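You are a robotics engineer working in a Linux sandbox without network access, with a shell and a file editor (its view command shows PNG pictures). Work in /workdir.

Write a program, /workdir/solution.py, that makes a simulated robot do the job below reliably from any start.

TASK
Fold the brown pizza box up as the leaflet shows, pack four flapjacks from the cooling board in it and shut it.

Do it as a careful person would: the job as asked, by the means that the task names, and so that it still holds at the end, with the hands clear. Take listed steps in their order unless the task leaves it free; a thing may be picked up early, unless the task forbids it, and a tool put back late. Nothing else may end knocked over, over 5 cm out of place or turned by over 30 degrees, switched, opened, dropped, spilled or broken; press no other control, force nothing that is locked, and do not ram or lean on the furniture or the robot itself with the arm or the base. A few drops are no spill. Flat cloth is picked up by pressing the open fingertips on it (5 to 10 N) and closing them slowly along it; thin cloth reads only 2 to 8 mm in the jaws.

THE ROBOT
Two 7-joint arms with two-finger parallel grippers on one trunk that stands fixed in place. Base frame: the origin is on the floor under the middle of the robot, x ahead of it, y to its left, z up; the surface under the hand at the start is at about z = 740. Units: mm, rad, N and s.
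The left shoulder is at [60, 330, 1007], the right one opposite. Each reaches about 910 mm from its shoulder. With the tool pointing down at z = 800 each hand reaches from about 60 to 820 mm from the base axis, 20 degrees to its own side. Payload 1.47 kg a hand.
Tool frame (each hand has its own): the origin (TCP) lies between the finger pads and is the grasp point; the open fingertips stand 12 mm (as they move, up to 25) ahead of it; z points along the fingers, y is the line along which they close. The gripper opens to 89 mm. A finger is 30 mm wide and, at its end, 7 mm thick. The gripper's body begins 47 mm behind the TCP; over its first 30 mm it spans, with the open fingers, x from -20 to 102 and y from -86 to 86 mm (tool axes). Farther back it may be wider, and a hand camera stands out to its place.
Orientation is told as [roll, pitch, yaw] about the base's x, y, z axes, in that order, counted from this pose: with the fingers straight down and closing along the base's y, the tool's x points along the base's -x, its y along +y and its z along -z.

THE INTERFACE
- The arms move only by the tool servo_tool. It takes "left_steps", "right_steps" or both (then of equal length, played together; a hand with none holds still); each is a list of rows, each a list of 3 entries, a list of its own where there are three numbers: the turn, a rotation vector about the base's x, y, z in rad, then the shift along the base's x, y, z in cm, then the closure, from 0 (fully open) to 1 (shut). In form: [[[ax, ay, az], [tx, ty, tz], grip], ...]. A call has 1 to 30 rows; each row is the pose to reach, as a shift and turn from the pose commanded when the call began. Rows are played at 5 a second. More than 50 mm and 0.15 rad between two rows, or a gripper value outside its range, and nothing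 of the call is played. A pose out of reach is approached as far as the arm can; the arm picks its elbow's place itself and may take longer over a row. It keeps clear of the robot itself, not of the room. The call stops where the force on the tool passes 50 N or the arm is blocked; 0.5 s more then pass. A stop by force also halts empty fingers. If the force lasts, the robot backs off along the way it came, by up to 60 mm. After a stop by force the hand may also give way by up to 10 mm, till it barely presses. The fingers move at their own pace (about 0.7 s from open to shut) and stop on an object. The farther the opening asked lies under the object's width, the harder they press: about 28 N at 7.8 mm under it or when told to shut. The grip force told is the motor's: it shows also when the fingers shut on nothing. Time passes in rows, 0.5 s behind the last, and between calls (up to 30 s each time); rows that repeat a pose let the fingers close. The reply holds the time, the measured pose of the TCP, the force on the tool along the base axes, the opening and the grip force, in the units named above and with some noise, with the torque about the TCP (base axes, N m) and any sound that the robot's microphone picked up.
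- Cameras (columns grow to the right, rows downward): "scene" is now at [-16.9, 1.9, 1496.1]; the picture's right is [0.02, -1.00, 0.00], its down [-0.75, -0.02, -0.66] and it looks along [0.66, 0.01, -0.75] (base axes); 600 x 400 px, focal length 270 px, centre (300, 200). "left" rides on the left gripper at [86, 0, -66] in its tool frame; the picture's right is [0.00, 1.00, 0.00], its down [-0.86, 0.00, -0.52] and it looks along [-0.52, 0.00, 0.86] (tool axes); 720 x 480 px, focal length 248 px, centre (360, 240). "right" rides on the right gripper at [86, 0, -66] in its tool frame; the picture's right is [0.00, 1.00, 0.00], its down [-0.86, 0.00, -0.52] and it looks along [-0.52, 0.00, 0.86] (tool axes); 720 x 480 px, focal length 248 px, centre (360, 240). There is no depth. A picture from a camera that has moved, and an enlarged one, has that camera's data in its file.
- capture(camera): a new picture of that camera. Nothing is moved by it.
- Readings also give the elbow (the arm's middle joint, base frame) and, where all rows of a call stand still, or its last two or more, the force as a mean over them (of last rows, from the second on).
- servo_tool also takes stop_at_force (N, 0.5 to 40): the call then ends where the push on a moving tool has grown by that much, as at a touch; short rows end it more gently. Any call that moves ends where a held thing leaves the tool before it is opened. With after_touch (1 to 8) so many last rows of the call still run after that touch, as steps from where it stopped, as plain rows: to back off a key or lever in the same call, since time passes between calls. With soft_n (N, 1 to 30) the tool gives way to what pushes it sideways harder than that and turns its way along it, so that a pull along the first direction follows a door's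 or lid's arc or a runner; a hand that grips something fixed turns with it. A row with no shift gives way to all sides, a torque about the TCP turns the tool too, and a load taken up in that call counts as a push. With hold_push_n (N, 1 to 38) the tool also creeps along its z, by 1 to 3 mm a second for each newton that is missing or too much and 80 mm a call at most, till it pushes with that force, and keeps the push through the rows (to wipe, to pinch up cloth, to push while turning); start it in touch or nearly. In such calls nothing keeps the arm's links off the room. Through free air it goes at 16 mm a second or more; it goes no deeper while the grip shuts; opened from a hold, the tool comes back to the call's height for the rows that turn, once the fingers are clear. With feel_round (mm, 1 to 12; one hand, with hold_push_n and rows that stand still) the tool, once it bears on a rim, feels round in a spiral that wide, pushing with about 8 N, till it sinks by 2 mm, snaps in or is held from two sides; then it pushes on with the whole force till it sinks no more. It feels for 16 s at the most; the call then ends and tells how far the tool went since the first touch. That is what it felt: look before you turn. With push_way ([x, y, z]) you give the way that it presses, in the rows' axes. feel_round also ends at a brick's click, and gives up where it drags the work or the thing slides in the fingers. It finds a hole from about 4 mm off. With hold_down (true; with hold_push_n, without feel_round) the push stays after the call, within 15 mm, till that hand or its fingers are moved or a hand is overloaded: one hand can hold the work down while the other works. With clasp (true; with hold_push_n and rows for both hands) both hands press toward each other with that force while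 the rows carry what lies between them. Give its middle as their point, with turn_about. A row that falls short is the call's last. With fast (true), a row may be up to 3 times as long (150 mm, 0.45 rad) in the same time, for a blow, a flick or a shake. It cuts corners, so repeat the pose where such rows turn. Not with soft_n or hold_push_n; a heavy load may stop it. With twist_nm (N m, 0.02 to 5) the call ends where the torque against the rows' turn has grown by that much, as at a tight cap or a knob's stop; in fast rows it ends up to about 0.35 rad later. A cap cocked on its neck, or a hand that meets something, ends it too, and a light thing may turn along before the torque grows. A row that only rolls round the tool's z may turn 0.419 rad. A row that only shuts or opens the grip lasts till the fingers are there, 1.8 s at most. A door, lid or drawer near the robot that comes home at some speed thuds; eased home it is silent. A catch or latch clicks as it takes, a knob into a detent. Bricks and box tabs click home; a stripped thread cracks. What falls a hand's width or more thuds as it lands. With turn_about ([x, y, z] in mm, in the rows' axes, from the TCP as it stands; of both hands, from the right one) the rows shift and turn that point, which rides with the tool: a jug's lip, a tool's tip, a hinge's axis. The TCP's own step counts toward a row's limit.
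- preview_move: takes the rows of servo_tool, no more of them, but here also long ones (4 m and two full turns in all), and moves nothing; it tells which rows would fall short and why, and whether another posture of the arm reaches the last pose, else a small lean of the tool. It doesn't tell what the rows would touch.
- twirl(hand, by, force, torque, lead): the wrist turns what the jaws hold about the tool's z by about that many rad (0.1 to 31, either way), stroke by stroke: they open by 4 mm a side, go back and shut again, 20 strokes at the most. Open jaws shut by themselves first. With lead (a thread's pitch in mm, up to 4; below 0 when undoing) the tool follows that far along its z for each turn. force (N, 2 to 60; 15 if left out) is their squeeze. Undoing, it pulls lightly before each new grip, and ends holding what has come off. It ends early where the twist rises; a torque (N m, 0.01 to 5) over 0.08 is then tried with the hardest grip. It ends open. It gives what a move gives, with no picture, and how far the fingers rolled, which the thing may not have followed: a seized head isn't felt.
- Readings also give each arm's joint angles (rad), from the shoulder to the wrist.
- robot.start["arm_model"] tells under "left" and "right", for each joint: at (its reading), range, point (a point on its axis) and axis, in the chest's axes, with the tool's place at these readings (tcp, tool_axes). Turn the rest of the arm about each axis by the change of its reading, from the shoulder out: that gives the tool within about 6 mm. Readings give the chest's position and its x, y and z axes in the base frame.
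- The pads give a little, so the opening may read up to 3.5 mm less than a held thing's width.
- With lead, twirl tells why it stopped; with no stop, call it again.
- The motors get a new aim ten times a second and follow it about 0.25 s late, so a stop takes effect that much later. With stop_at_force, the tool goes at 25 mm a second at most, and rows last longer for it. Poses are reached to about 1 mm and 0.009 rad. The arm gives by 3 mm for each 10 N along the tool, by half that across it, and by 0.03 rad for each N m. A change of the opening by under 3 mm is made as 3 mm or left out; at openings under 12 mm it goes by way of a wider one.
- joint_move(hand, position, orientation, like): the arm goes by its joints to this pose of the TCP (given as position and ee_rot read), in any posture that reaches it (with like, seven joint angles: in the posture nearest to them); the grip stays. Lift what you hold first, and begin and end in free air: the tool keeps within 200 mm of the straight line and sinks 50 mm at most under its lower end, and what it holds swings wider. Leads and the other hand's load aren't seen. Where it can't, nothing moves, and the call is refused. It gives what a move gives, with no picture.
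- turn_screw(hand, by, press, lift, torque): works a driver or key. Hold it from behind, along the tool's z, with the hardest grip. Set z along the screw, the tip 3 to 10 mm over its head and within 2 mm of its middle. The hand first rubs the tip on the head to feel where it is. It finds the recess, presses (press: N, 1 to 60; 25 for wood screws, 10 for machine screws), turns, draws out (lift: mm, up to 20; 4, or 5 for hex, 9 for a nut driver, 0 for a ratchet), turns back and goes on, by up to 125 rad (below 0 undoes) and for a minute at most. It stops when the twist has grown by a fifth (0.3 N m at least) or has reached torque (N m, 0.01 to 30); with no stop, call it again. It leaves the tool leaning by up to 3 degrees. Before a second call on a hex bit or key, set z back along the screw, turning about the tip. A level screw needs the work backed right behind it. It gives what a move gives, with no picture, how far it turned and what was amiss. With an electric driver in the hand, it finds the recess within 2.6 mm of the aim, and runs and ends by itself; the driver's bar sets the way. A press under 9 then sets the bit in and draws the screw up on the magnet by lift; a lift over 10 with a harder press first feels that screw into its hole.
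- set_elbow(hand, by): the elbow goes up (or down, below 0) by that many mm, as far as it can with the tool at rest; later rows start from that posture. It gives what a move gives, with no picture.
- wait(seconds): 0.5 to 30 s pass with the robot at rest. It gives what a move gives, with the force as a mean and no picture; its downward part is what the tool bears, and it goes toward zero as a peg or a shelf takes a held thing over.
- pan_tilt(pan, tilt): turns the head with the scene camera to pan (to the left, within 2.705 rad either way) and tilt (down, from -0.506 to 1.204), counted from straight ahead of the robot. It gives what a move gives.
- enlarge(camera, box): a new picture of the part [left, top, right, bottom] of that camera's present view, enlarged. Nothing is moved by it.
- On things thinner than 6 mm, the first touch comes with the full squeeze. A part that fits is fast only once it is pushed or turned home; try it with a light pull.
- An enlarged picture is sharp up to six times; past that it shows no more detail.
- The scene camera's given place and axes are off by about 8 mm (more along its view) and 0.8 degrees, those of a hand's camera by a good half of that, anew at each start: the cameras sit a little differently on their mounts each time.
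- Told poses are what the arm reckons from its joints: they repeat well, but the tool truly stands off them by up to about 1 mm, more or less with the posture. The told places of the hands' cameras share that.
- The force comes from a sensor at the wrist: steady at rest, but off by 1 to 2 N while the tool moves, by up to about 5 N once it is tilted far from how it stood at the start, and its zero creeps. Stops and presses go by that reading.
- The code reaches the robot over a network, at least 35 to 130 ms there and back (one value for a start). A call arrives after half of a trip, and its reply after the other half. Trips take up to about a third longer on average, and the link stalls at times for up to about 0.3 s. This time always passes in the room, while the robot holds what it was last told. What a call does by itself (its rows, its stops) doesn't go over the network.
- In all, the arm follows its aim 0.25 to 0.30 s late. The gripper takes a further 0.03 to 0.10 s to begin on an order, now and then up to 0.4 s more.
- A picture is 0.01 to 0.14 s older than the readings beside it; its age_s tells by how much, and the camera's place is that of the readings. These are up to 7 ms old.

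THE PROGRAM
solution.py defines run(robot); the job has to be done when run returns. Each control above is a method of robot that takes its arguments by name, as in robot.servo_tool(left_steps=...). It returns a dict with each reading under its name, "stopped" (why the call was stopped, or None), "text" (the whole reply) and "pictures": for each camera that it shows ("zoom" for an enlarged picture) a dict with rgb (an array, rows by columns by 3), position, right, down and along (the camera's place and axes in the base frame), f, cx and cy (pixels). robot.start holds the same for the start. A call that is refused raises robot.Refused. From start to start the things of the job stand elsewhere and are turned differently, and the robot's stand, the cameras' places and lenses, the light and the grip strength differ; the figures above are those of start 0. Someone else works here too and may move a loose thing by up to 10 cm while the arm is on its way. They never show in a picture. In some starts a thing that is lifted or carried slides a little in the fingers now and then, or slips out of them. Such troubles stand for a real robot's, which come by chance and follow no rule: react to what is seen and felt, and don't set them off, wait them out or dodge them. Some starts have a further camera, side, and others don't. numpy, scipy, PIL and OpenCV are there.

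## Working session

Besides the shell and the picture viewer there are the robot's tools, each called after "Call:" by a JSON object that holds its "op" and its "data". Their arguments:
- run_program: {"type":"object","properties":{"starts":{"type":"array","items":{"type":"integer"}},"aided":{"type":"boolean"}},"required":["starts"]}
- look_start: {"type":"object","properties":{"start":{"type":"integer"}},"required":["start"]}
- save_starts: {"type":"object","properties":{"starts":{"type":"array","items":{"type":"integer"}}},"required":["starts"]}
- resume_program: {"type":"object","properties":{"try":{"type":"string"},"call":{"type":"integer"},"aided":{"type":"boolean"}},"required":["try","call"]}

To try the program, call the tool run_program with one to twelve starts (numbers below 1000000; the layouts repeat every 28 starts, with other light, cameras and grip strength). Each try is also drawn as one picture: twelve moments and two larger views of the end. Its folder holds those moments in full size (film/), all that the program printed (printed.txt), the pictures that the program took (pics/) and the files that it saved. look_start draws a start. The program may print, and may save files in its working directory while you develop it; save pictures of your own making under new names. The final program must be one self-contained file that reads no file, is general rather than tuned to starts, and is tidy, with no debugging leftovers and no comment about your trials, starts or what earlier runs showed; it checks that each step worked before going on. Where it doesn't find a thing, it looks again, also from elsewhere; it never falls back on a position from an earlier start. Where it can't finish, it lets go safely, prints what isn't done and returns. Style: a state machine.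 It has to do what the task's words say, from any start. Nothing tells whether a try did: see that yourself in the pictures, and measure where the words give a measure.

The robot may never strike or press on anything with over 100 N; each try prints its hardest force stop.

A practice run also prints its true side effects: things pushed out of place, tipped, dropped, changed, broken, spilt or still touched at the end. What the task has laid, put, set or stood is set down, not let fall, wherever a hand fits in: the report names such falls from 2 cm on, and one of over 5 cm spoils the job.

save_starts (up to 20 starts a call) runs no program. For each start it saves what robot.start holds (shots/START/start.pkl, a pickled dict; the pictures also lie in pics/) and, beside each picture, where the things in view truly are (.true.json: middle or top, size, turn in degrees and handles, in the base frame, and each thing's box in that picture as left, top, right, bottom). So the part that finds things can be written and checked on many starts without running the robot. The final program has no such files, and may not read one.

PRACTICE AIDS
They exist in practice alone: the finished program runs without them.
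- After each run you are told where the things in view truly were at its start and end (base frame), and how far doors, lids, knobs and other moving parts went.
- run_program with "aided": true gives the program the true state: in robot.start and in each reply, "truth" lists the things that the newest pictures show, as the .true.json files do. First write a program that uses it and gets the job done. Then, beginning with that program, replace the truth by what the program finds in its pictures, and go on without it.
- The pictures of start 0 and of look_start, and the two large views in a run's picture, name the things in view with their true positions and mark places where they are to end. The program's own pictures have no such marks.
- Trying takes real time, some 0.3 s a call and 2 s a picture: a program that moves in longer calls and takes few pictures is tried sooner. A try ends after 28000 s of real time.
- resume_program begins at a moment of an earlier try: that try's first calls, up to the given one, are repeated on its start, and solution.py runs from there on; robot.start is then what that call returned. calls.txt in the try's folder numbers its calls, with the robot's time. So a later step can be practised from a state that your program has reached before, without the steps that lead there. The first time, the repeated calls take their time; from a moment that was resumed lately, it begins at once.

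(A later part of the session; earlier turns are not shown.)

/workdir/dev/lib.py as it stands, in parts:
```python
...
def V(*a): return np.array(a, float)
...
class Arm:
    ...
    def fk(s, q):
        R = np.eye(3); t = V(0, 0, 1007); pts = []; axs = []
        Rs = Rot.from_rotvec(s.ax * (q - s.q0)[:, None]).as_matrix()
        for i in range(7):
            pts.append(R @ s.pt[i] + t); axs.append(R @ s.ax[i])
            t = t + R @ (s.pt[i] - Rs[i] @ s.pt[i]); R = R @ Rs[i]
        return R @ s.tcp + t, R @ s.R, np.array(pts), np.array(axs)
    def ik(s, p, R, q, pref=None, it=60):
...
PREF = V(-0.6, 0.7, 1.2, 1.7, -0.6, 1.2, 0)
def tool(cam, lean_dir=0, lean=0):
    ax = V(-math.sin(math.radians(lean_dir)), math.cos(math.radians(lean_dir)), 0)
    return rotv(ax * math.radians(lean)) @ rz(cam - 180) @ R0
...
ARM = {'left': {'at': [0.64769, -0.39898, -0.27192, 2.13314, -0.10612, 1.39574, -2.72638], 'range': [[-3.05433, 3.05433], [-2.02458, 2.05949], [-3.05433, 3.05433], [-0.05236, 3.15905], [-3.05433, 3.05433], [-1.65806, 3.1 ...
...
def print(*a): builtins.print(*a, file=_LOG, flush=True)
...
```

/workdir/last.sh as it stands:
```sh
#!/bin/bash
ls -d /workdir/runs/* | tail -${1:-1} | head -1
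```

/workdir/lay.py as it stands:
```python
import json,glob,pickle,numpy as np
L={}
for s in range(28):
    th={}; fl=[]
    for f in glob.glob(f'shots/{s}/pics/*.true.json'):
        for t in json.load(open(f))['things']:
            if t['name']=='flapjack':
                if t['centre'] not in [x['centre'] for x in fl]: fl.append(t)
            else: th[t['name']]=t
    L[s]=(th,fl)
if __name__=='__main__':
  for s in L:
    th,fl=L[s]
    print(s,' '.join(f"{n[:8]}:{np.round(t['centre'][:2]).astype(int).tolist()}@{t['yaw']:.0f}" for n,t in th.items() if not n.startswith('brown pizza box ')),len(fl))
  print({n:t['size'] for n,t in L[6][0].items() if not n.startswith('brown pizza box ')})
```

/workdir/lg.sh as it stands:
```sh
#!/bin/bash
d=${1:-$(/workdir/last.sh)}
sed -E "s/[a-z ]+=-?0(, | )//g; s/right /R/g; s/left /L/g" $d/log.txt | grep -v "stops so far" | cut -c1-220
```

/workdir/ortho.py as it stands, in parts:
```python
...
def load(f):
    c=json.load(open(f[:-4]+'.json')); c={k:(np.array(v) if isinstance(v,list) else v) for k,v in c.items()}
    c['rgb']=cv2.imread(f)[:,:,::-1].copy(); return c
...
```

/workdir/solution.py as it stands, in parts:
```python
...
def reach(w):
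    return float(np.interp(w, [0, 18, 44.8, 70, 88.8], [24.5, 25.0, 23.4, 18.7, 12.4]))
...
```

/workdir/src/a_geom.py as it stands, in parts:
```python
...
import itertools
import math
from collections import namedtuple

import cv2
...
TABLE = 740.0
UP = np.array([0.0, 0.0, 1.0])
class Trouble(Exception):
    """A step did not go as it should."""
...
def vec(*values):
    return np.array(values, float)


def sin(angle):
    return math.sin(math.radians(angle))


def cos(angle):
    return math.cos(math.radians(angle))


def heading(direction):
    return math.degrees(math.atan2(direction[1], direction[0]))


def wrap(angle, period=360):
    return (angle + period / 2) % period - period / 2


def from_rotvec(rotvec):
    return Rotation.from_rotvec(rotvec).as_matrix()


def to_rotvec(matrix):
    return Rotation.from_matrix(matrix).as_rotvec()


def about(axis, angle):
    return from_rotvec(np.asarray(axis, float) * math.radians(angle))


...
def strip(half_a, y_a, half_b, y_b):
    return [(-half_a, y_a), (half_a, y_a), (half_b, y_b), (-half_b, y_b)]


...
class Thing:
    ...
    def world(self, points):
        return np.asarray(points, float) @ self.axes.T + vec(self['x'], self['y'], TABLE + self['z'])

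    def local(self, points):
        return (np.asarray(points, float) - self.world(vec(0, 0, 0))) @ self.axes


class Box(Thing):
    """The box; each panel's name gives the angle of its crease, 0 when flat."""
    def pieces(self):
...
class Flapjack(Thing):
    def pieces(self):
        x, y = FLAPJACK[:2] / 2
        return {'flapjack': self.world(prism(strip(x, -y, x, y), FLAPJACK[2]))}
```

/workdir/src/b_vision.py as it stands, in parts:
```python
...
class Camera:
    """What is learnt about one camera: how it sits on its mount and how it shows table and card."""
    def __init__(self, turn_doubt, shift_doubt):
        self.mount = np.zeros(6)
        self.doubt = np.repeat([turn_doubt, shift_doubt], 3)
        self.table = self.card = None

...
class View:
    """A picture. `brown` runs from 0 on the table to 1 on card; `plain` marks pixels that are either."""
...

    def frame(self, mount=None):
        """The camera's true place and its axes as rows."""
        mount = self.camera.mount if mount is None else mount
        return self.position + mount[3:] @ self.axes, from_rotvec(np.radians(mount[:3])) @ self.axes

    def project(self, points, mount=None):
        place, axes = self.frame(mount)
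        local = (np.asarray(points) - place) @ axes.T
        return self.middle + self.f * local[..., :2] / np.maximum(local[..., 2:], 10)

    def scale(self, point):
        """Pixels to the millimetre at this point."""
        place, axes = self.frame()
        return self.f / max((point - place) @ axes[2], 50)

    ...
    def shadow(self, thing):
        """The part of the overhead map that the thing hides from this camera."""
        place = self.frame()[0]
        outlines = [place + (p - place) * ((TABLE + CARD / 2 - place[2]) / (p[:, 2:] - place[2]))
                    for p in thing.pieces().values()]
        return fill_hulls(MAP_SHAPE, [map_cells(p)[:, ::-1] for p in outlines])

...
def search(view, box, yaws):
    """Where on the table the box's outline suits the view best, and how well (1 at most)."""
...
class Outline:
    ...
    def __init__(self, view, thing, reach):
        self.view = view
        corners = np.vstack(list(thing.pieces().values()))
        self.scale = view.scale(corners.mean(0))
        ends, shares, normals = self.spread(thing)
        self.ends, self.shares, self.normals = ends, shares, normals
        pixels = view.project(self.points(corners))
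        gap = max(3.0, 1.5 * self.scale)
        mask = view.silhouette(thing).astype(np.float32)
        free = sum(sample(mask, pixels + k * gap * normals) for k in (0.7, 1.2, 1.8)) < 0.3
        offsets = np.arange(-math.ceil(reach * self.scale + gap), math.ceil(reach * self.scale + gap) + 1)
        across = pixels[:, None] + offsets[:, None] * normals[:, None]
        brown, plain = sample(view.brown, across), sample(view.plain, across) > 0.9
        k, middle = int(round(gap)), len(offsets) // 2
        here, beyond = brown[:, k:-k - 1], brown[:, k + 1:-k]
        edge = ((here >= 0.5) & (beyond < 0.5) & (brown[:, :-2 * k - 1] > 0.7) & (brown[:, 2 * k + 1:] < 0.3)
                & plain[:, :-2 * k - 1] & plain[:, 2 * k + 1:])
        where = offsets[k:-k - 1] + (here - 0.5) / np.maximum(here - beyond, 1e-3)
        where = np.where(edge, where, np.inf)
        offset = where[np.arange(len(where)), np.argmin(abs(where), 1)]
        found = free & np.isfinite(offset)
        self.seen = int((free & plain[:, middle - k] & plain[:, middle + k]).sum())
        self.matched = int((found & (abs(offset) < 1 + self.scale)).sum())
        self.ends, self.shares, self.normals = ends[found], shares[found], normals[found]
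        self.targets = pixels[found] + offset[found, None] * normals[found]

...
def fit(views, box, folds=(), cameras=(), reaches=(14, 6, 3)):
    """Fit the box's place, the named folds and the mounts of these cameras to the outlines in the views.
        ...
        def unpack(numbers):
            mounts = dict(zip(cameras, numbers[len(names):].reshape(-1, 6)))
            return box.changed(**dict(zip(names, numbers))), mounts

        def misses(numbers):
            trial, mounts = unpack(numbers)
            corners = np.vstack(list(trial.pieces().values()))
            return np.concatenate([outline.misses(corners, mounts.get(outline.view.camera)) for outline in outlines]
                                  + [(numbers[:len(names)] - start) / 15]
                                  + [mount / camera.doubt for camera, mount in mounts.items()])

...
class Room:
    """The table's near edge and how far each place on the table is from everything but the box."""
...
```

```bash
cd /workdir; ./lg.sh runs/040_start6 | head -150; ./lg.sh runs/059_start6 | head -60;  ./lg.sh runs/058_start6 | head -80
```

```text
jm L[-0.91, 0.65, 1.62, 2.1, -0.56, 0.86, 2.74] 0.0 [-0.911, 0.593, 1.602, 2.098, -0.487, 0.838, 2.684] 
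jm R[-0.65, -0.15, 0.88, 2.22, 0.13, 1.02, 1.52] 0.0 [-0.609, -0.141, 0.845, 2.224, 0.119, 1.016, 1.525] 
hold t=17 tip [-14.2 -47.1   7.8] w 54.1 F [ 1.5 -0.4 36.3] other [ 0.1 -0.   0. ]
| [526.0, -149.0, 741.0] -168.0 0
preload u=38.9 F=13.5 t=23 tip [84.1 35.9  1.2] w 89.1 F [13.7  2.   2.7] other [ 0.9  0.2 35.6]
first t=26 tip [74.8 36.6 26.2] w 89.1 F [14.4  2.4  3.9] other [ 0.   0.6 35.5]
       {'Rside': 31.8, 'Rfront ear': 0.0} [528.0, -148.0, 741.0] -168.0
set t=29 tip [90.4 35.   4.5] w 88.7 F [0.1 0.2 0. ] other [ 0.3  0.3 36. ]
       {'Rside': 11.4, 'Rfront ear': 0.0} [528.0, -148.0, 741.0] -168.0
top t=31 tip [64.8 35.5 43.2] w 88.7 F [4.9 1.3 0.1] other [ 0.3  0.3 35.9]
       {'Rside': 52.3, 'Rfront ear': 0.0} [528.0, -148.0, 741.0] -168.0
Rside=52,| [528.0, -148.0, 741.0] -168.0 0
over t=42 tip [ 3.2 35.2 20. ] w 89.1 F [6.6 0.7 6.1] other [-0.1  0.8 35.5]
       {'Rside': 153.7, 'Rfront ear': -55.5} [528.0, -148.0, 741.0] -168.0
       {'Rside': 90.2, 'Rfront ear': -28.6} [528.0, -148.0, 741.0] -168.0
sync L[ -6.6   8.5 -27.4]
hold t=51 tip [ 14.9 -47.7   8. ] w 54.1 F [ 4.1  0.2 36.4] other [0.2 0.3 0.2]
Rside=90, Rfront ear=-29, Rback ear=-29,| [524.0, -143.0, 741.0] -167.0 0
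preload u=38.9 F=13.2 t=57 tip [-82.3  36.6   7. ] w 89.1 F [-12.8   1.8   0.5] other [ 5.8 -1.6 37.8]
first t=60 tip [-71.3  36.4  31.8] w 89.1 F [-9.3  1.7  2.5] other [ 5.5 -1.4 37.7]
       {'Lside': 39.5, 'Lfront ear': 0.0} [523.0, -144.0, 741.0] -168.0
set t=62 tip [-89.4  34.6   3.2] w 88.7 F [0.1 0.2 0.5] other [ 5.4 -1.5 37.5]
       {'Lside': 16.6, 'Lfront ear': 0.0} [523.0, -144.0, 741.0] -168.0
top t=64 tip [-61.   34.8  42.6] w 88.7 F [-2.1 -0.1 -3. ] other [ 5.4 -1.1 37.7]
       {'Lside': 57.6, 'Lfront ear': 0.0} [523.0, -144.0, 741.0] -168.0
     Lside=58,Rside=90, Rfront ear=-29,Rback ear=-29 | [523.0, -144.0, 741.0] -168.0 0
over t=76 tip [-5.8 33.7 24.7] w 89.1 F [-3.4  0.4  8.9] other [ 5.3 -0.7 37.2]
       {'Lside': 145.0, 'Lfront ear': -24.5} [523.0, -144.0, 741.0] -168.0
       {'Lside': 85.1, 'Lfront ear': -9.9} [523.0, -144.0, 741.0] -168.0
Rside=90, Lback ear=80, Rfront ear=-29,Lside=83, Lfront ear=-10,| [523.0, -144.0, 741.0] -168.0 0
Rside=86, Rback ear=82, Rfront ear=-29,Lside=83, Lfront ear=-10,| [524.0, -144.0, 741.0] -168.0 0
sync L[ -3.8  10.  -27. ]
hold t=110 tip [-1.  30.   9.9] w 52.0 F [ 1.9 -0.7 29.8] other [0.3 0.3 0.1]
Lback ear=80, Rback ear=82, Lside=83, Rside=86, Rfront ear=-29,| [521.0, -135.0, 741.0] -167.0 0
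Lback ear=80, Rback ear=82, Rfront ear=80, Lside=83, Rside=86,| [521.0, -135.0, 741.0] -167.0 0
Lback ear=80, Rback ear=82, Lfront ear=80, Lside=84, Rside=86,Rfront ear=80 | [521.0, -135.0, 741.0] -167.0 0
Lback ear=80, Rback ear=82, Lside=84, Rside=86,Lfront ear=80, Rfront ear=80,| [521.0, -135.0, 741.0] -167.0 0
preload u=97.0 F=3.1 t=141 tip [  -0.2 -131.3    3.2] w 88.7 F [ 0.7 -3.  -0.3] other [ 1.4 -0.5 29.3]
set t=144 tip [   0.1 -131.1    2.1] w 88.7 F [ 1.7 -5.7  0.4] other [ 0.9 -0.3 29.2]
       {'wall top': 1.1, 'inner wall': 1.1, 'front wall': 0.5} [522.0, -136.0, 741.0] -167.0
top t=149 tip [  0.2 -68.1 112.6] w 88.7 F [ 0.4 -0.8 -0.3] other [ 1.  -0.  29.3]
       {'inner wall': 6.8, 'wall top': 7.7, 'front wall': 64.1} [522.0, -136.0, 741.0] -167.0
       {'inner wall': 0.9, 'wall top': 0.8, 'front wall': 30.5} [522.0, -136.0, 741.0] -167.0
     inner wall=1,wall top=1, Lback ear=80, Rback ear=82, front wall=30, Lside=82, Rside=84, Rfront ear=80, Lfront ear=80 | [522.0, -136.0, 741.0] -167.0 0
up t=158 tip [  1.3 -86.   78.9] w 0.0 F [ 0.7 -1.3 -0.7] other [ 0.7 -0.4 29.1]
     inner wall=5, wall top=6,Lback ear=80, Rback ear=82, front wall=82, Rfront ear=88, Lfront ear=88, Lside=80, Rside=82 | [522.0, -136.0, 741.0] -167.0 0
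45 t=160 tip [  1.1 -73.3  55.6] w 44.9 F [ 2.  -2.6  3.7] other [ 0.8 -0.1 29.2]
     wall top=25, inner wall=12, front wall=93,Lback ear=80, Rback ear=82, Rfront ear=109, Lfront ear=105, Lside=80, Rside=82 | [522.0, -136.0, 741.0] -167.0 0
off [-0.2  1.  -0.6]
0 t=163 tip [  0.9 -62.7  46.9] w 43.5 F [ 3.4 -1.8 10.1] other [ 0.5 -0.1 28.8]
     wall top=58, inner wall=19, front wall=92,Lback ear=80, Rback ear=82, Rfront ear=107, Lfront ear=106, Lside=82, Rside=82 | [522.0, -136.0, 741.0] -167.0 0
off [-0.3 -1.  -4.5]
-20 t=164 tip [  1.  -57.7  42.7] w 43.2 F [ 4.8  0.5 19. ] other [ 0.4 -0.1 28.4]
     wall top=52, inner wall=43, front wall=92,Lback ear=80, Rback ear=82, Rfront ear=104, Lfront ear=105, Lside=84, Rside=84 | [522.0, -136.0, 741.0] -167.0 0
off [-0.4 -4.1 -9.2]
  (left) stopped in row 4 (Lhand): the held thing Lthe tool; the commanded pose is now the measured one
-40 t=167 tip [  0.1 -65.5  18.6] w 36.0 F [0.4 1.6 2.2] other [ 1.4 -0.6 31.3]
     wall top=67, inner wall=78, front wall=87, Lfront ear=89, Rfront ear=89,Lback ear=80, Rback ear=82, Lside=88, Rside=88 | [522.0, -136.0, 741.0] -167.0 0
off [ 0.2 -0.7 -1.4]
-60 t=168 tip [  0.9 -66.4  17.1] w 29.2 F [-0.1  2.4  1.3] other [ 1.3 -0.7 31.3]
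     wall top=71, inner wall=83, front wall=88, Rfront ear=89, Lfront ear=89,Lback ear=80, Rback ear=82, Lside=88, Rside=88 | [522.0, -136.0, 741.0] -167.0 0
off [ 0.1  0.1 -0.5]
-80 t=170 tip [  1.2 -71.2  14.3] w 17.7 F [1.2 3.4 1.1] other [ 1.3 -0.8 31.2]
     wall top=71, inner wall=100, front wall=89, Rfront ear=90, Lfront ear=90,Lback ear=80, Rback ear=82, Lside=88, Rside=88 | [522.0, -136.0, 741.0] -167.0 0
off [-0.2  0.  -0.4]
shut t=172 tip [  1.2 -72.7  13.9] w 9.2 F [0.  5.3 0.2] other [ 1.3 -0.8 31.3]

     inner wall=110, wall top=70, front wall=90, Rfront ear=90, Lfront ear=90,Lback ear=80, Rback ear=82, Lside=88, Rside=88 | [522.0, -136.0, 741.0] -167.0 0
down t=174 tip [  1.1 -72.7  13.9] w 9.2 F [ 4.  -1.6 14.5] other [ 0.8 -0.6 30.6]

     inner wall=110, wall top=70, front wall=90, Rfront ear=90, Lfront ear=90,Lback ear=80, Rback ear=82, Lside=88, Rside=88 | [522.0, -136.0, 741.0] -167.0 0
off t=177 tip [  1.3 -74.3  89.9] w 30.3 F [-0.   0.4 -0.2] other [ 1.1 -0.8 31.4]
inner wall=63, Lback ear=80, Rback ear=82, wall top=39, front wall=51, Lside=86, Rside=88, Rfront ear=86, Lfront ear=84 | [522.0, -136.0, 741.0] -167.0 0
     wall top=87, inner wall=92, front wall=89, Lfront ear=90, Rfront ear=90, Lside=89, Rside=89, Lback ear=80, Rback ear=81,| [524.0, -133.0, 742.0] -167.0 0
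pinch t=198 tip [  0.3 -72.9  29.3] w 9.5 F [0.3 0.2 0.2] other [-0.9  0.2  0.4]
     wall top=87, inner wall=94, front wall=90, Lfront ear=90, Rfront ear=90,Lside=89, Rside=89, Rback ear=81, Lback ear=80 | [520.0, -77.0, 757.0] -180.0 12
     wall top=87, inner wall=94, front wall=90,Lfront ear=90, Rfront ear=90, lid=-1, Lside=89, Rside=89,| [520.0, -77.0, 757.0] -180.0 12
     wall top=87, lid flap=2, inner wall=94, front wall=90, Lfront ear=90, Rfront ear=90, lid=11, Lside=89, Rside=89,| [521.0, -79.0, 743.0] -180.0 1
up t=211 tip [  0.5  73.7 170. ] w 0.0 F [-2.1  0.5  0.5] other [ 0.2 -0.6  0. ]
     wall top=87, lid flap=1, inner wall=94, front wall=90, Lfront ear=90, Rfront ear=90, lid=87, Lside=89, Rside=89,| [521.0, -79.0, 743.0] -180.0 1
     wall top=86, inner wall=94, front wall=90, Lfront ear=90, Rfront ear=90, lid flap=1, Lside=89, Rside=89, Rback ear=81, Lback ear=80 | [521.0, -79.0, 742.0] -180.0 0
flat t=223 tip [  0.8 260.   10.5] w 0.0 F [-1.4  0.1  0.6] other [0.7 0.4 0.1]
     wall top=86, lid flap=1, inner wall=94, front wall=90, Lfront ear=90, Rfront ear=90, lid=2, Lside=89, Rside=89,| [521.0, -79.0, 742.0] -180.0 0
     wall top=86, inner wall=94, front wall=90, Lfront ear=90, Rfront ear=90, Lside=89, Rside=89, Rback ear=81, Lback ear=80, back wall=2 | [521.0, -79.0, 742.0] -180.0 0
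     wall top=86, inner wall=94, lid flap=1, front wall=90, Lfront ear=90, Rfront ear=90, lid=1, Lside=89, Rside=89,| [521.0, -79.0, 742.0] -180.0 0
     wall top=84, inner wall=95, front wall=89, lid flap=1, Rfront ear=90, Lfront ear=90, lid=1, Rside=89, Lside=89,| [521.0, -79.0, 744.0] -180.0 2
     lid flap=1, lid=1,wall top=84, inner wall=95, front wall=89, Lfront ear=90, Rfront ear=90, back wall=2 | [521.0, -79.0, 744.0] -180.0 2
hold t=464 tip [  0.3 -74.   29. ] w 9.5 F [ 0.4  0.1 -0.7] other [-0.3  0.  -0.1]
     wall top=83, inner wall=97, front wall=90, Rfront ear=90, Lside=89, Rside=89, Lback ear=80, Rback ear=82, lid flap=70, back wall=23 | [518.0, -78.0, 742.0] -179.0 0
up t=474 tip [  0.4  29.  160.8] w 0.0 F [-2.8  0.6  0.7] other [ 0.8 -1.  -0.3]

     wall top=83, inner wall=97, front wall=90, lid flap=70, lid=24, Llid wing=100, Rlid wing=90, Lside=89, Rside=89, back wall=90 | [518.0, -78.0, 742.0] -179.0 0
     wall top=83, inner wall=97, front wall=90, lid flap=70, lid=9, Lside=89, Rside=89, Llid wing=100, Rlid wing=90, Lback ear=85 | [518.0, -78.0, 742.0] -179.0 0
     wall top=82, lid flap=70, inner wall=97, front wall=90, lid=9, Llid wing=100, Rlid wing=90, Lside=89, Rside=89, back wall=41 | [518.0, -78.0, 741.0] -179.0 0
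     wall top=82, front wall=90, inner wall=97, Rfront ear=90, lid flap=70, lid=9, Llid wing=100, Rlid wing=90, Rside=89, Lside=89 | [518.0, -78.0, 741.0] -179.0 0
     wall top=82, front wall=90, inner wall=97, Rfront ear=90, lid=9, lid flap=70, Llid wing=100, Rlid wing=90, Rside=89, Lside=89 | [518.0, -78.0, 741.0] -179.0 0
in t=486 tip [ 0.5 60.5 78.3] w 88.7 F [-2.6  1.1  1. ] other [ 0.5 -1.2 -0.9]
     wall top=82, front wall=90, inner wall=97, lid=24, back wall=90, Rback ear=90, Lback ear=90, Llid wing=100, Rlid wing=90, Rside=89 | [518.0, -75.0, 744.0] -179.0 2
68 t=489 tip [ 0.  40.5 60.9] w 88.4 F [-1.5  1.   1.1] other [ 0.5 -0.3 -0.5]
     wall top=82, front wall=90, lid=66, inner wall=97, lid flap=70, back wall=90, Rfront ear=90, Rback ear=90, Lback ear=90, Llid wing=100 | [518.0, -75.0, 741.0] -179.0 0
     lid=67, lid flap=70, back wall=90, wall top=82, Rback ear=90, Lback ear=90, front wall=90, inner wall=97, Llid wing=100, Rlid wing=90 | [518.0, -74.0, 741.0] -179.0 0
flap t=493 tip [  0.3 -64.9  64.3] w 0.0 F [-0.  -1.3 -0.5] other [-1.2  1.2  1.5]
     lid flap=102, wall top=82, lid=68, front wall=90, inner wall=97, back wall=90, Rback ear=90, Lback ear=90, Llid wing=100, Rlid wing=90 | [518.0, -75.0, 741.0] -179.0 0
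73 t=495 tip [  0.3 -68.6  59. ] w 0.0 F [ 0.7 -1.2 -0.9] other [-0.9  1.2  2.4]
     lid flap=98, wall top=82, lid=72, front wall=90, inner wall=97, back wall=90, Rback ear=90, Lback ear=90, Llid wing=100, Rlid wing=90 | [518.0, -75.0, 741.0] -179.0 0
79 t=496 tip [  0.3 -70.8  56. ] w 0.0 F [0.6 0.3 0.1] other [-0.8  1.   1.6]
     wall top=82, lid flap=96, lid=78, front wall=89, inner wall=97, back wall=90, Rback ear=90, Lback ear=90, Llid wing=100, Rlid wing=90 | [518.0, -73.0, 741.0] -179.0 0
     wall top=82, lid=78, front wall=89, lid flap=96, inner wall=97, back wall=90, Rfront ear=90, Rback ear=90, Lback ear=90, Llid wing=100 | [518.0, -73.0, 741.0] -179.0 0
85 t=500 tip [ 0.1 35.  48.7] w 88.7 F [-0.5  0.7  1.3] other [ 0.9  0.2 -0.5]

     wall top=82, lid=87, front wall=89, lid flap=91, inner wall=97, back wall=87, Rfront ear=90, Rback ear=89, Lback ear=89, Llid wing=100 | [518.0, -69.0, 741.0] -179.0 0
90 t=502 tip [-0.4 35.2 45.3] w 88.7 F [-0.4  1.1  1.6] other [ 0.6 -0.1 -0.4]

     wall top=82, lid=90, front wall=90, inner wall=97, lid flap=90, back wall=89, Lback ear=91, Rback ear=91, Llid wing=99, Rlid wing=90 | [518.0, -69.0, 741.0] -179.0 0
93 t=503 tip [ 0.6 34.3 42.9] w 88.7 F [0.  0.6 2. ] other [ 1.1 -0.1 -0.4]

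     wall top=82, lid=92, front wall=90, inner wall=97, lid flap=88, back wall=90, Rback ear=92, Lback ear=92, Llid wing=99, Rlid wing=90 | [518.0, -69.0, 741.0] -179.0 0
     wall top=82, front wall=90, inner wall=97, lid flap=86, lid=94, Llid wing=99, back wall=87, Lside=90, Rlid wing=90, Rside=90 | [518.0, -69.0, 741.0] -179.0 0
     wall top=82, front wall=90, inner wall=97, lid flap=86, lid=94, Llid wing=99, back wall=87, Lside=90, Rlid wing=90, Rside=90 | [518.0, -69.0, 741.0] -179.0 0
```

```bash
cd /workdir; df -h . | tail -1; nproc; python3 - <<'E'
exec(open('dev/lib.py').read()); import builtins; print=builtins.print
import pickle
from lay import L
d=pickle.load(open('shots/3/start.pkl','rb')); print(d.keys())
for s in range(0,28,3):
    d=pickle.load(open(f'shots/{s}/start.pkl','rb')); print(L[s][0]['brown pizza box']['centre'],d['chest position'],d['left_position'],d['right_position'],d['head pan, tilt'],d['pictures']['scene']['f'])
for h,sg in (('left',1),('right',-1)):
  for p,f in (((330,480*sg,1060),0),((330,480*sg,1060),90*sg),((380,520*sg,1050),45*sg)):
    q,e=Arm(ARM[h]).ik(V(*p),tool(f),PREF,PREF); print(h,p,f,np.round(q,2).tolist(),e, Arm(ARM[h]).fk(q)[2][3])
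E
```

```text
/dev/vda        252G  2.3G   79G   3% /
2
dict_keys(['stopped', 'text', 'time_s', 'left_position', 'left_ee_rot', 'left_force', 'left_torque', 'left_width', 'left_grip_force', 'left_joint angles', 'left_elbow', 'right_position', 'right_ee_rot', 'right_force', 'right_torque', 'right_width', 'right_grip_force', 'right_joint angles', 'right_elbow', 'chest position', 'chest axes', 'head pan, tilt', 'pictures', 'arm_model'])
[599.0, -243.0, 741.0] [0.2, -0.2, 1006.9] [408.6, 217.3, 1065.9] [438.1, -148.6, 1015.4] [0.023, 0.848] 269.8
[539.0, -63.0, 741.0] [-0.0, 0.1, 1006.9] [457.9, 285.7, 1057.5] [447.6, -117.0, 1009.6] [0.059, 0.836] 273.6
[524.0, -147.0, 741.0] [0.0, -0.2, 1007.1] [455.2, 221.5, 992.5] [438.5, -149.7, 996.0] [-0.094, 0.88] 230.0
[573.0, 17.0, 741.0] [-0.0, -0.1, 1007.1] [470.4, 435.1, 1008.3] [454.3, -89.8, 994.3] [0.145, 0.859] 240.4
[549.0, -170.0, 741.0] [0.0, 0.3, 1007.0] [410.5, 213.2, 1079.0] [384.3, -75.2, 1057.2] [0.033, 0.923] 264.9
[583.0, -182.0, 741.0] [-0.0, 0.2, 1006.9] [479.2, 235.3, 988.0] [422.4, -188.6, 1070.1] [0.159, 0.726] 292.0
[620.0, 19.0, 741.0] [0.0, 0.0, 1007.0] [451.7, 334.5, 995.0] [457.6, -68.4, 1041.9] [0.154, 0.827] 298.2
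[637.0, -43.0, 741.0] [-0.1, -0.0, 1006.9] [434.3, 347.1, 1056.0] [457.3, -70.6, 983.9] [-0.01, 0.892] 227.5
[541.0, -69.0, 741.0] [0.1, -0.0, 1007.2] [286.5, 660.2, 1042.0] [447.9, -116.9, 1059.2] [-0.005, 0.864] 271.6
[561.0, -110.0, 741.0] [-0.1, 0.1, 1006.8] [372.8, 323.8, 1073.7] [453.5, -93.1, 1045.3] [0.131, 0.922] 301.3
left (330, 480, 1060) 0 [-1.8, 1.5, 2.43, 2.17, -0.93, 2.2, 0.62] 2.0002723238129918e-06 [  28.3  619.5 1068.5]
left (330, 480, 1060) 90 [-1.8, 1.5, 2.43, 2.17, -0.93, 2.2, 2.19] 2.000267799534365e-06 [  28.4  619.5 1068.5]
left (380, 520, 1050) 45 [-1.89, 1.31, 2.25, 2.05, -0.97, 2.0, 1.18] 2.5325260274081953e-06 [  13.9  603.3 1115.6]
right (330, -480, 1060) 0 [-1.8, 1.5, 2.44, 2.17, -0.93, 2.2, 0.62] 2.0003838170341418e-06 [  28.5 -619.5 1068.5]
right (330, -480, 1060) -90 [-1.8, 1.5, 2.43, 2.17, -0.93, 2.2, 2.19] 2.000200547059027e-06 [  28.5 -619.5 1068.6]
right (380, -520, 1050) -45 [-1.89, 1.31, 2.25, 2.05, -0.97, 2.0, 1.18] 2.5328738700949175e-06 [  14.  -603.3 1115.6]
```

```bash
cd /workdir; cat > src/c_arms.py <<'E'
# ---------------------------------------------------------------- arms

OPEN = 88.8
FINGERS_DOWN = np.diag([-1.0, 1.0, -1.0])
POSTURE = [-1.7, 1.2, 2.1, 2.1, -0.95, 1.9, 1.2]     # elbow out to the side, wrist in mid range


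def swing(lean):
    return from_rotvec(np.radians(np.cross(UP, lean)))


class Pose(namedtuple('Pose', 'tcp facing lean width')):
    """A hand's pose: `facing` is the heading of its camera side, `lean` the way and angle that its body leans."""

    @classmethod
    def from_reading(cls, position, euler, width):
        axes = Rotation.from_euler('xyz', euler).as_matrix() @ FINGERS_DOWN
        body = -axes[:, 2]
        lean = way(heading(body)) * math.degrees(math.acos(min(body[2], 1)))
        return cls(vec(*position), heading(swing(lean).T @ axes[:, 0]), lean, width)

    @property
    def axes(self):
        return swing(self.lean) @ about(UP, self.facing - 180) @ FINGERS_DOWN

    def tip(self, finger=None):
        """The point between the fingertips, or the end of the pad that lies in the direction `finger`."""
        axes = self.axes
        side = 0 if finger is None else np.sign(axes[:, 1] @ finger)
        length = np.interp(self.width, [0, 18, 44.8, 70, OPEN], [24.5, 25, 23.4, 18.7, 12.4])
        return self.tcp + axes @ vec(0, side * self.width / 2, length)

    def shifted(self, by):
        return self._replace(tcp=self.tcp + by)

    def opened(self, width):
        return self._replace(width=width)

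    def tip_at(self, point, finger=None):
        return self.shifted(point - self.tip(finger))

    def rows_to(self, goal, step, turn):
        """Evenly spaced poses up to the goal. The facing never passes behind, where the wrist has its stop."""
        swept = math.hypot(goal.facing - self.facing, np.linalg.norm(goal.lean - self.lean))
        count = max(1, math.ceil(max(np.linalg.norm(goal.tcp - self.tcp) / step, swept / turn) - 1e-6))
        return [Pose(*[a + (b - a) * k / count for a, b in zip(self[:3], goal[:3])], goal.width)
                for k in range(1, count + 1)]


def upright(tcp, facing, width=0.0):
    return Pose(vec(*tcp), facing, np.zeros(3), width)


class Hand:
    def __init__(self, arms, name, side):
        self.arms, self.name, self.side = arms, name, side
        self.camera = Camera(0.5, 4)
        self.shoulder = vec(60, 330 * side, 1007)
        self.parked = upright((370, 470 * side, 1050), 45 * side)
        self.pose = self.aim = self.force = self.grip = None
        self.loaded = False

    def read(self, reply):
        self.pose = Pose.from_reading(*[reply[f'{self.name}_{key}'] for key in ('position', 'ee_rot', 'width')])
        self.force, self.grip = vec(*reply[f'{self.name}_force']), reply[f'{self.name}_grip_force']

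    def take_stock(self):
        """Count further moves from where the hand is now."""
        self.aim = self.pose.opened(self.aim.width)

    def go(self, *poses, **options):
        return self.arms.go({self: poses}, **options)

    def overstretch(self, pose):
        """By how much the pose lies beyond the arm's reach."""
        tool = pose.axes[:, 2]
        wrist = pose.tcp - 246.8 * tool - self.shoulder
        along = wrist @ tool
        return math.hypot(along, np.linalg.norm(wrist - along * tool) - 76) - 640

    def leaning_in(self, poses):
        """The same fingertip path, with as much more lean toward the shoulder as the arm needs to reach it."""
        home = way(heading(self.shoulder - poses[0].tcp))
        for extra in range(0, 40, 2):
            leant = [pose._replace(lean=pose.lean + extra * home).tip_at(pose.tip()) for pose in poses]
            if max(map(self.overstretch, leant)) < 0:
                break
        return leant

    def press(self, force, rows=6, shift=0.0):
        """Press down with this force and keep it up while the other hand works."""
        self.go(self.aim.shifted(shift), dwell=rows - 1, hold_push_n=force, hold_down=True, push_way=[0, 0, -1])

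    def hold(self, force, pull=0.0):
        """Press down on what is just below, and ease the sideways push that comes with it."""
        for _ in range(3):
            self.press(force)
            if self.force[2] > 0.7 * force:
                self.press(force, 4, 0.6 * (self.force * vec(1, 1, 0) + pull))
                return
        raise Trouble(f'the {self.name} hand finds nothing to hold down')

    def lift_off(self, height=45):
        width = self.aim.width
        self.go(self.pose.shifted(UP * height).opened(min(width + 6, OPEN) if width else 0), step=15, dwell=1)
        self.take_stock()

    def rise(self, height):
        """Straight up until the fingertips are at least this high over the table."""
        lack = TABLE + height - self.aim.tip()[2]
        if lack > 2:
            self.go(self.aim.shifted(UP * lack))


class Arms:
    """Plays paths of poses on the robot and keeps the newest readings."""

    def __init__(self, robot):
        self.robot = robot
        self.left, self.right = self.hands = Hand(self, 'left', 1), Hand(self, 'right', -1)
        self.text = ''
        self.read(robot.start)
        for hand in self.hands:
            hand.aim = hand.pose

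    def read(self, reply):
        self.text = reply['text']
        for hand in self.hands:
            hand.read(reply)

    def take_posture(self):
        for hand in self.hands:
            pose = hand.parked.opened(hand.aim.width)
            euler = Rotation.from_matrix(pose.axes @ FINGERS_DOWN).as_euler('xyz')
            self.read(self.robot.joint_move(hand=hand.name, position=pose.tcp.tolist(),
                                            orientation=euler.tolist(), like=POSTURE))
            hand.aim = pose

    def go(self, paths, step=45, turn=8, dwell=0, **options):
        """Move the hands through their poses, `step` mm and `turn` degrees a row at most.

        Returns whether a touch asked for with stop_at_force ended the move.
        """
        rows = {hand: [row for a, b in zip([hand.aim, *poses], poses) for row in a.rows_to(b, step, turn)]
                for hand, poses in paths.items()}
        count = max(map(len, rows.values())) + dwell
        rows = {hand: path + path[-1:] * (count - len(path)) for hand, path in rows.items()}
        for first in range(0, count, 30):
            stopped = self.play({hand: path[first:first + 30] for hand, path in rows.items()}, options)
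            if not stopped:
                continue
            if 'stop_at_force' in options and 'changed by' in stopped:
                return True
            if 'held thing left' not in stopped or any(hand.loaded for hand in rows):
                raise Trouble(stopped.split(';')[0])
            first += int(re.search(r'row (\d+)', stopped)[1]) - 1
            return self.go({hand: path[first:] for hand, path in rows.items()}, step, turn, **options)
        return False

    def play(self, rows, options):
        steps = {f'{hand.name}_steps': [[to_rotvec(pose.axes @ hand.aim.axes.T).tolist(),
                                         ((pose.tcp - hand.aim.tcp) / 10).tolist(),
                                         float(np.clip(1 - pose.width / OPEN, 0, 1))] for pose in path]
                 for hand, path in rows.items()}
        reply = self.robot.servo_tool(**steps, **options)
        self.read(reply)
        short = []
        for hand, path in rows.items():
            hand.aim = path[-1]
            if reply['stopped']:
                hand.take_stock()
            elif 'hold_push_n' in options:
                hand.aim = hand.aim._replace(tcp=hand.pose.tcp)
            elif f'{hand.name} hand out of reach' in self.text and np.linalg.norm(hand.pose.tcp - hand.aim.tcp) > 8:
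                hand.take_stock()
                short.append(hand.name)
        if short:
            raise Trouble(f'the {short[0]} hand does not get there')
        return reply['stopped']
E
python3 - <<'E'
s=open('/workdir/src/a_geom.py').read()
s=s.replace("import math\n","import math\nimport re\n").replace("from collections import namedtuple","from collections import Counter, namedtuple\nfrom enum import Enum")
s=s.replace('''def wrap(angle''','''def way(angle):
    return vec(cos(angle), sin(angle), 0)


def wrap(angle''')
open('/workdir/src/a_geom.py','w').write(s)
s=open('/workdir/src/b_vision.py').read()
s=s.replace("""        self.mount = np.zeros(6)
        self.doubt = np.repeat([turn_doubt, shift_doubt], 3)""","""        self.mount = np.zeros(7)        # turn, shift and the focal length's error in per cent
        self.doubt = vec(*[turn_doubt] * 3, *[shift_doubt] * 3, 1.5)""")
s=s.replace("mount[3:] @ self.axes","mount[3:6] @ self.axes")
s=s.replace("""        place, axes = self.frame(mount)
        local = (np.asarray(points) - place) @ axes.T
        return self.middle + self.f * local""","""        mount = self.camera.mount if mount is None else mount
        place, axes = self.frame(mount)
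        local = (np.asarray(points) - place) @ axes.T
        return self.middle + self.f * (1 + mount[6] / 100) * local""")
s=s.replace("""    def frame(self, mount=None):
        \"\"\"The camera's true place and its axes as rows.\"\"\"
        mount = self.camera.mount if mount is None else mount
""","""    def frame(self, mount):
        \"\"\"The camera's true place and its axes as rows.\"\"\"
""")
s=s.replace("place, axes = self.frame()\n","place, axes = self.frame(self.camera.mount)\n").replace("place = self.frame()[0]","place = self.frame(self.camera.mount)[0]")
s=s.replace("reshape(-1, 6)","reshape(-1, 7)")
open('/workdir/src/b_vision.py','w').write(s)
E
cat > src/d_job.py <<'E'
# ---------------------------------------------------------------- the job

class Job:
    def __init__(self, robot):
        self.robot = robot
        self.arms = Arms(robot)
        self.left, self.right = self.arms.hands
        self.head = Camera(0.8, 8)
        self.box = Box()
        self.room = None

    # ---- looking

    def see(self, hand):
        return View(hand.camera, self.robot.capture(camera=hand.name)['pictures'][hand.name])

    def overview(self):
        return View(self.head, self.robot.capture(camera='scene')['pictures']['scene'])

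    def close_up(self, overview, points):
        """The part of the head camera's view that holds these points, enlarged."""
        pixels = overview.project(points)
        corners = np.clip([pixels.min(0) - 12, pixels.max(0) + 12], 0, overview.shape[::-1])
        return View(self.head, self.robot.enlarge(camera='scene', box=corners.ravel().tolist())['pictures']['zoom'])

    def over(self, point, facing, height):
        """A pose from which the hand's camera has this point in the middle of its clear view."""
        tcp = vec(*point[:2], TABLE + height) + way(facing) * (0.38 * height - 60)
        tcp[0] = min(tcp[0], self.room.edge + 220, 600)
        return upright(tcp, facing, OPEN)

    def survey(self):
        self.arms.take_posture()
        self.arms.read(self.robot.pan_tilt(pan=0.0, tilt=0.85))
        overview = self.overview()
        self.box, _ = fit([overview], search(overview, self.box, range(0, 360, 4))[0])
        self.room = Room(overview, self.box)
        views = [overview, self.close_up(overview, self.box.corners())]
        middle = self.box.world((0, 60, 0))
        for hand in self.right, self.left:
            for facing, height in (90, 260), (0, 200), (-90, 150):
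                hand.go(*hand.leaning_in([self.over(middle, facing * hand.side, height)]))
                views.append(self.see(hand))
            hand.go(hand.aim.shifted(UP * 120), hand.parked.opened(OPEN))
        self.box, outlines = fit(views, self.box, cameras=[self.head, self.left.camera, self.right.camera], reaches=(40, 14, 6, 3))
        self.room = Room(overview, self.box)
        return outlines
E
python3 - <<'E'
s=open('/workdir/src/a_geom.py').read()
s=s.replace('''    def local(self, points):''','''    def corners(self):
        return np.vstack(list(self.pieces().values()))

    def local(self, points):''')
open('/workdir/src/a_geom.py','w').write(s)
s=open('/workdir/src/b_vision.py').read()
s=s.replace("np.vstack(list(thing.pieces().values()))","thing.corners()").replace("np.vstack(list(trial.pieces().values()))","trial.corners()")
open('/workdir/src/b_vision.py','w').write(s)
E
cat > dev/harness.py <<'E'

# ================= dev harness
import builtins, pickle, json, base64, traceback, time
np.set_printoptions(precision=1, suppress=True, linewidth=200)
_LOG = open('log.txt', 'w')
def print(*a): builtins.print(*a, file=_LOG, flush=True)
def short(n): return n.replace('brown pizza box', '').strip().replace('right', 'near').replace('left', 'far').replace('lid wing', 'wing').replace('lid flap', 'flap') or 'box'
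class Spy:
    def __init__(s, robot, n=0):
        s.r = robot; s.start = robot.start; s.n = n; s.Refused = robot.Refused; s.t = robot.start.get('time_s', 0); s.parts = {}; s.jacks = []; s.fresh = {}; s.meta = []
    def __getattr__(s, name):
        f = getattr(s.r, name)
        def call(**kw):
            r = f(**kw); s.n += 1; s.t = r.get('time_s', s.t)
            if r.get('truth') is not None and r.get('pictures'):
                s.fresh = {short(t['name']): t for t in r['truth'] if t['name'] != 'flapjack'}; s.parts.update(s.fresh)
                s.jacks = [t for t in r['truth'] if t['name'] == 'flapjack']
            if r.get('pictures') and name in ('capture', 'enlarge'):
                j = s.__dict__.get('job')
                s.meta.append(dict(n=s.n, cam=kw['camera'], kind=list(r['pictures'])[0], truth=r.get('truth'), box=dict(j.box.values), state=str(getattr(j, 'state', '')), where=[x.name for x in traceback.extract_stack()[-5:-1]],
                                   mounts={k: c.mount.tolist() for k, c in (('scene', j.head), ('left', j.left.camera), ('right', j.right.camera))}))
                json.dump(s.meta, open('meta.json', 'w'), default=float)
            x = ' | '.join(l for l in r['text'].split('\n') if l.startswith(('heard', 'stopped')) or 'out of reach' in l)
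            if x and 'changed by' not in x: print('   !', s.n, x[:230])
            return r
        return call
    def vs(s, box, tag=''):
        t = s.fresh.get('box'); out = [f'#{s.n} t={s.t:.0f}', tag, 'box (%.0f %.0f %.1f)' % (box['x'], box['y'], box['yaw'] % 360)]
        if t: out.append('err (%.1f %.1f %.1f) tilt %s' % (box['x'] - t['centre'][0], box['y'] - t['centre'][1], wrap(box['yaw'] - t['yaw']), t['tilt']))
        out += ['%s %.0f/%.0f' % (''.join(w[0] for w in k.split()[:-1]) + k.split()[-1], box[k], v['now']) for k, v in s.fresh.items() if 'now' in v and (abs(v['now']) > 2.5 or box[k])]
        print(*out)
E
cat > dev/r1.py <<'E'
def run(robot):
    spy = Spy(robot); job = spy.job = Job(spy)
    o = job.survey(); spy.vs(job.box)
    print([(x.matched, x.seen) for x in o], job.room.edge)
    print(job.head.mount, job.left.camera.mount, job.right.camera.mount)
    for hand in job.arms.hands: print(hand.pose)
    job.left.go(upright((560, 230, 1000), 90, OPEN)); job.see(job.left)
    job.left.go(upright((560, 180, 900), 90, OPEN)); job.see(job.left)
E
cat > b.sh <<'E'
#!/bin/bash
cd /workdir; for f in src/[a-z]_*.py; do cat $f; echo; echo; done | cat -s | sed -e :a -e '/^\n*$/{$d;N;ba' -e '}' > /tmp/sol.py
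python3 - "$@" <<'P'
import sys,glob
s='\n\n\n'.join(open(f).read().strip('\n') for f in sorted(glob.glob('/workdir/src/[a-z]_*.py')))+'\n'
if len(sys.argv)>1: s+=open('/workdir/dev/harness.py').read()+''.join(open(f).read() for f in sys.argv[1:])
compile(s,'solution.py','exec'); open('/workdir/solution.py','w').write(s)
P
E
chmod +x b.sh; sed -i '2d' b.sh; ./b.sh dev/r1.py; wc -l solution.py
```

```text
667 solution.py
```

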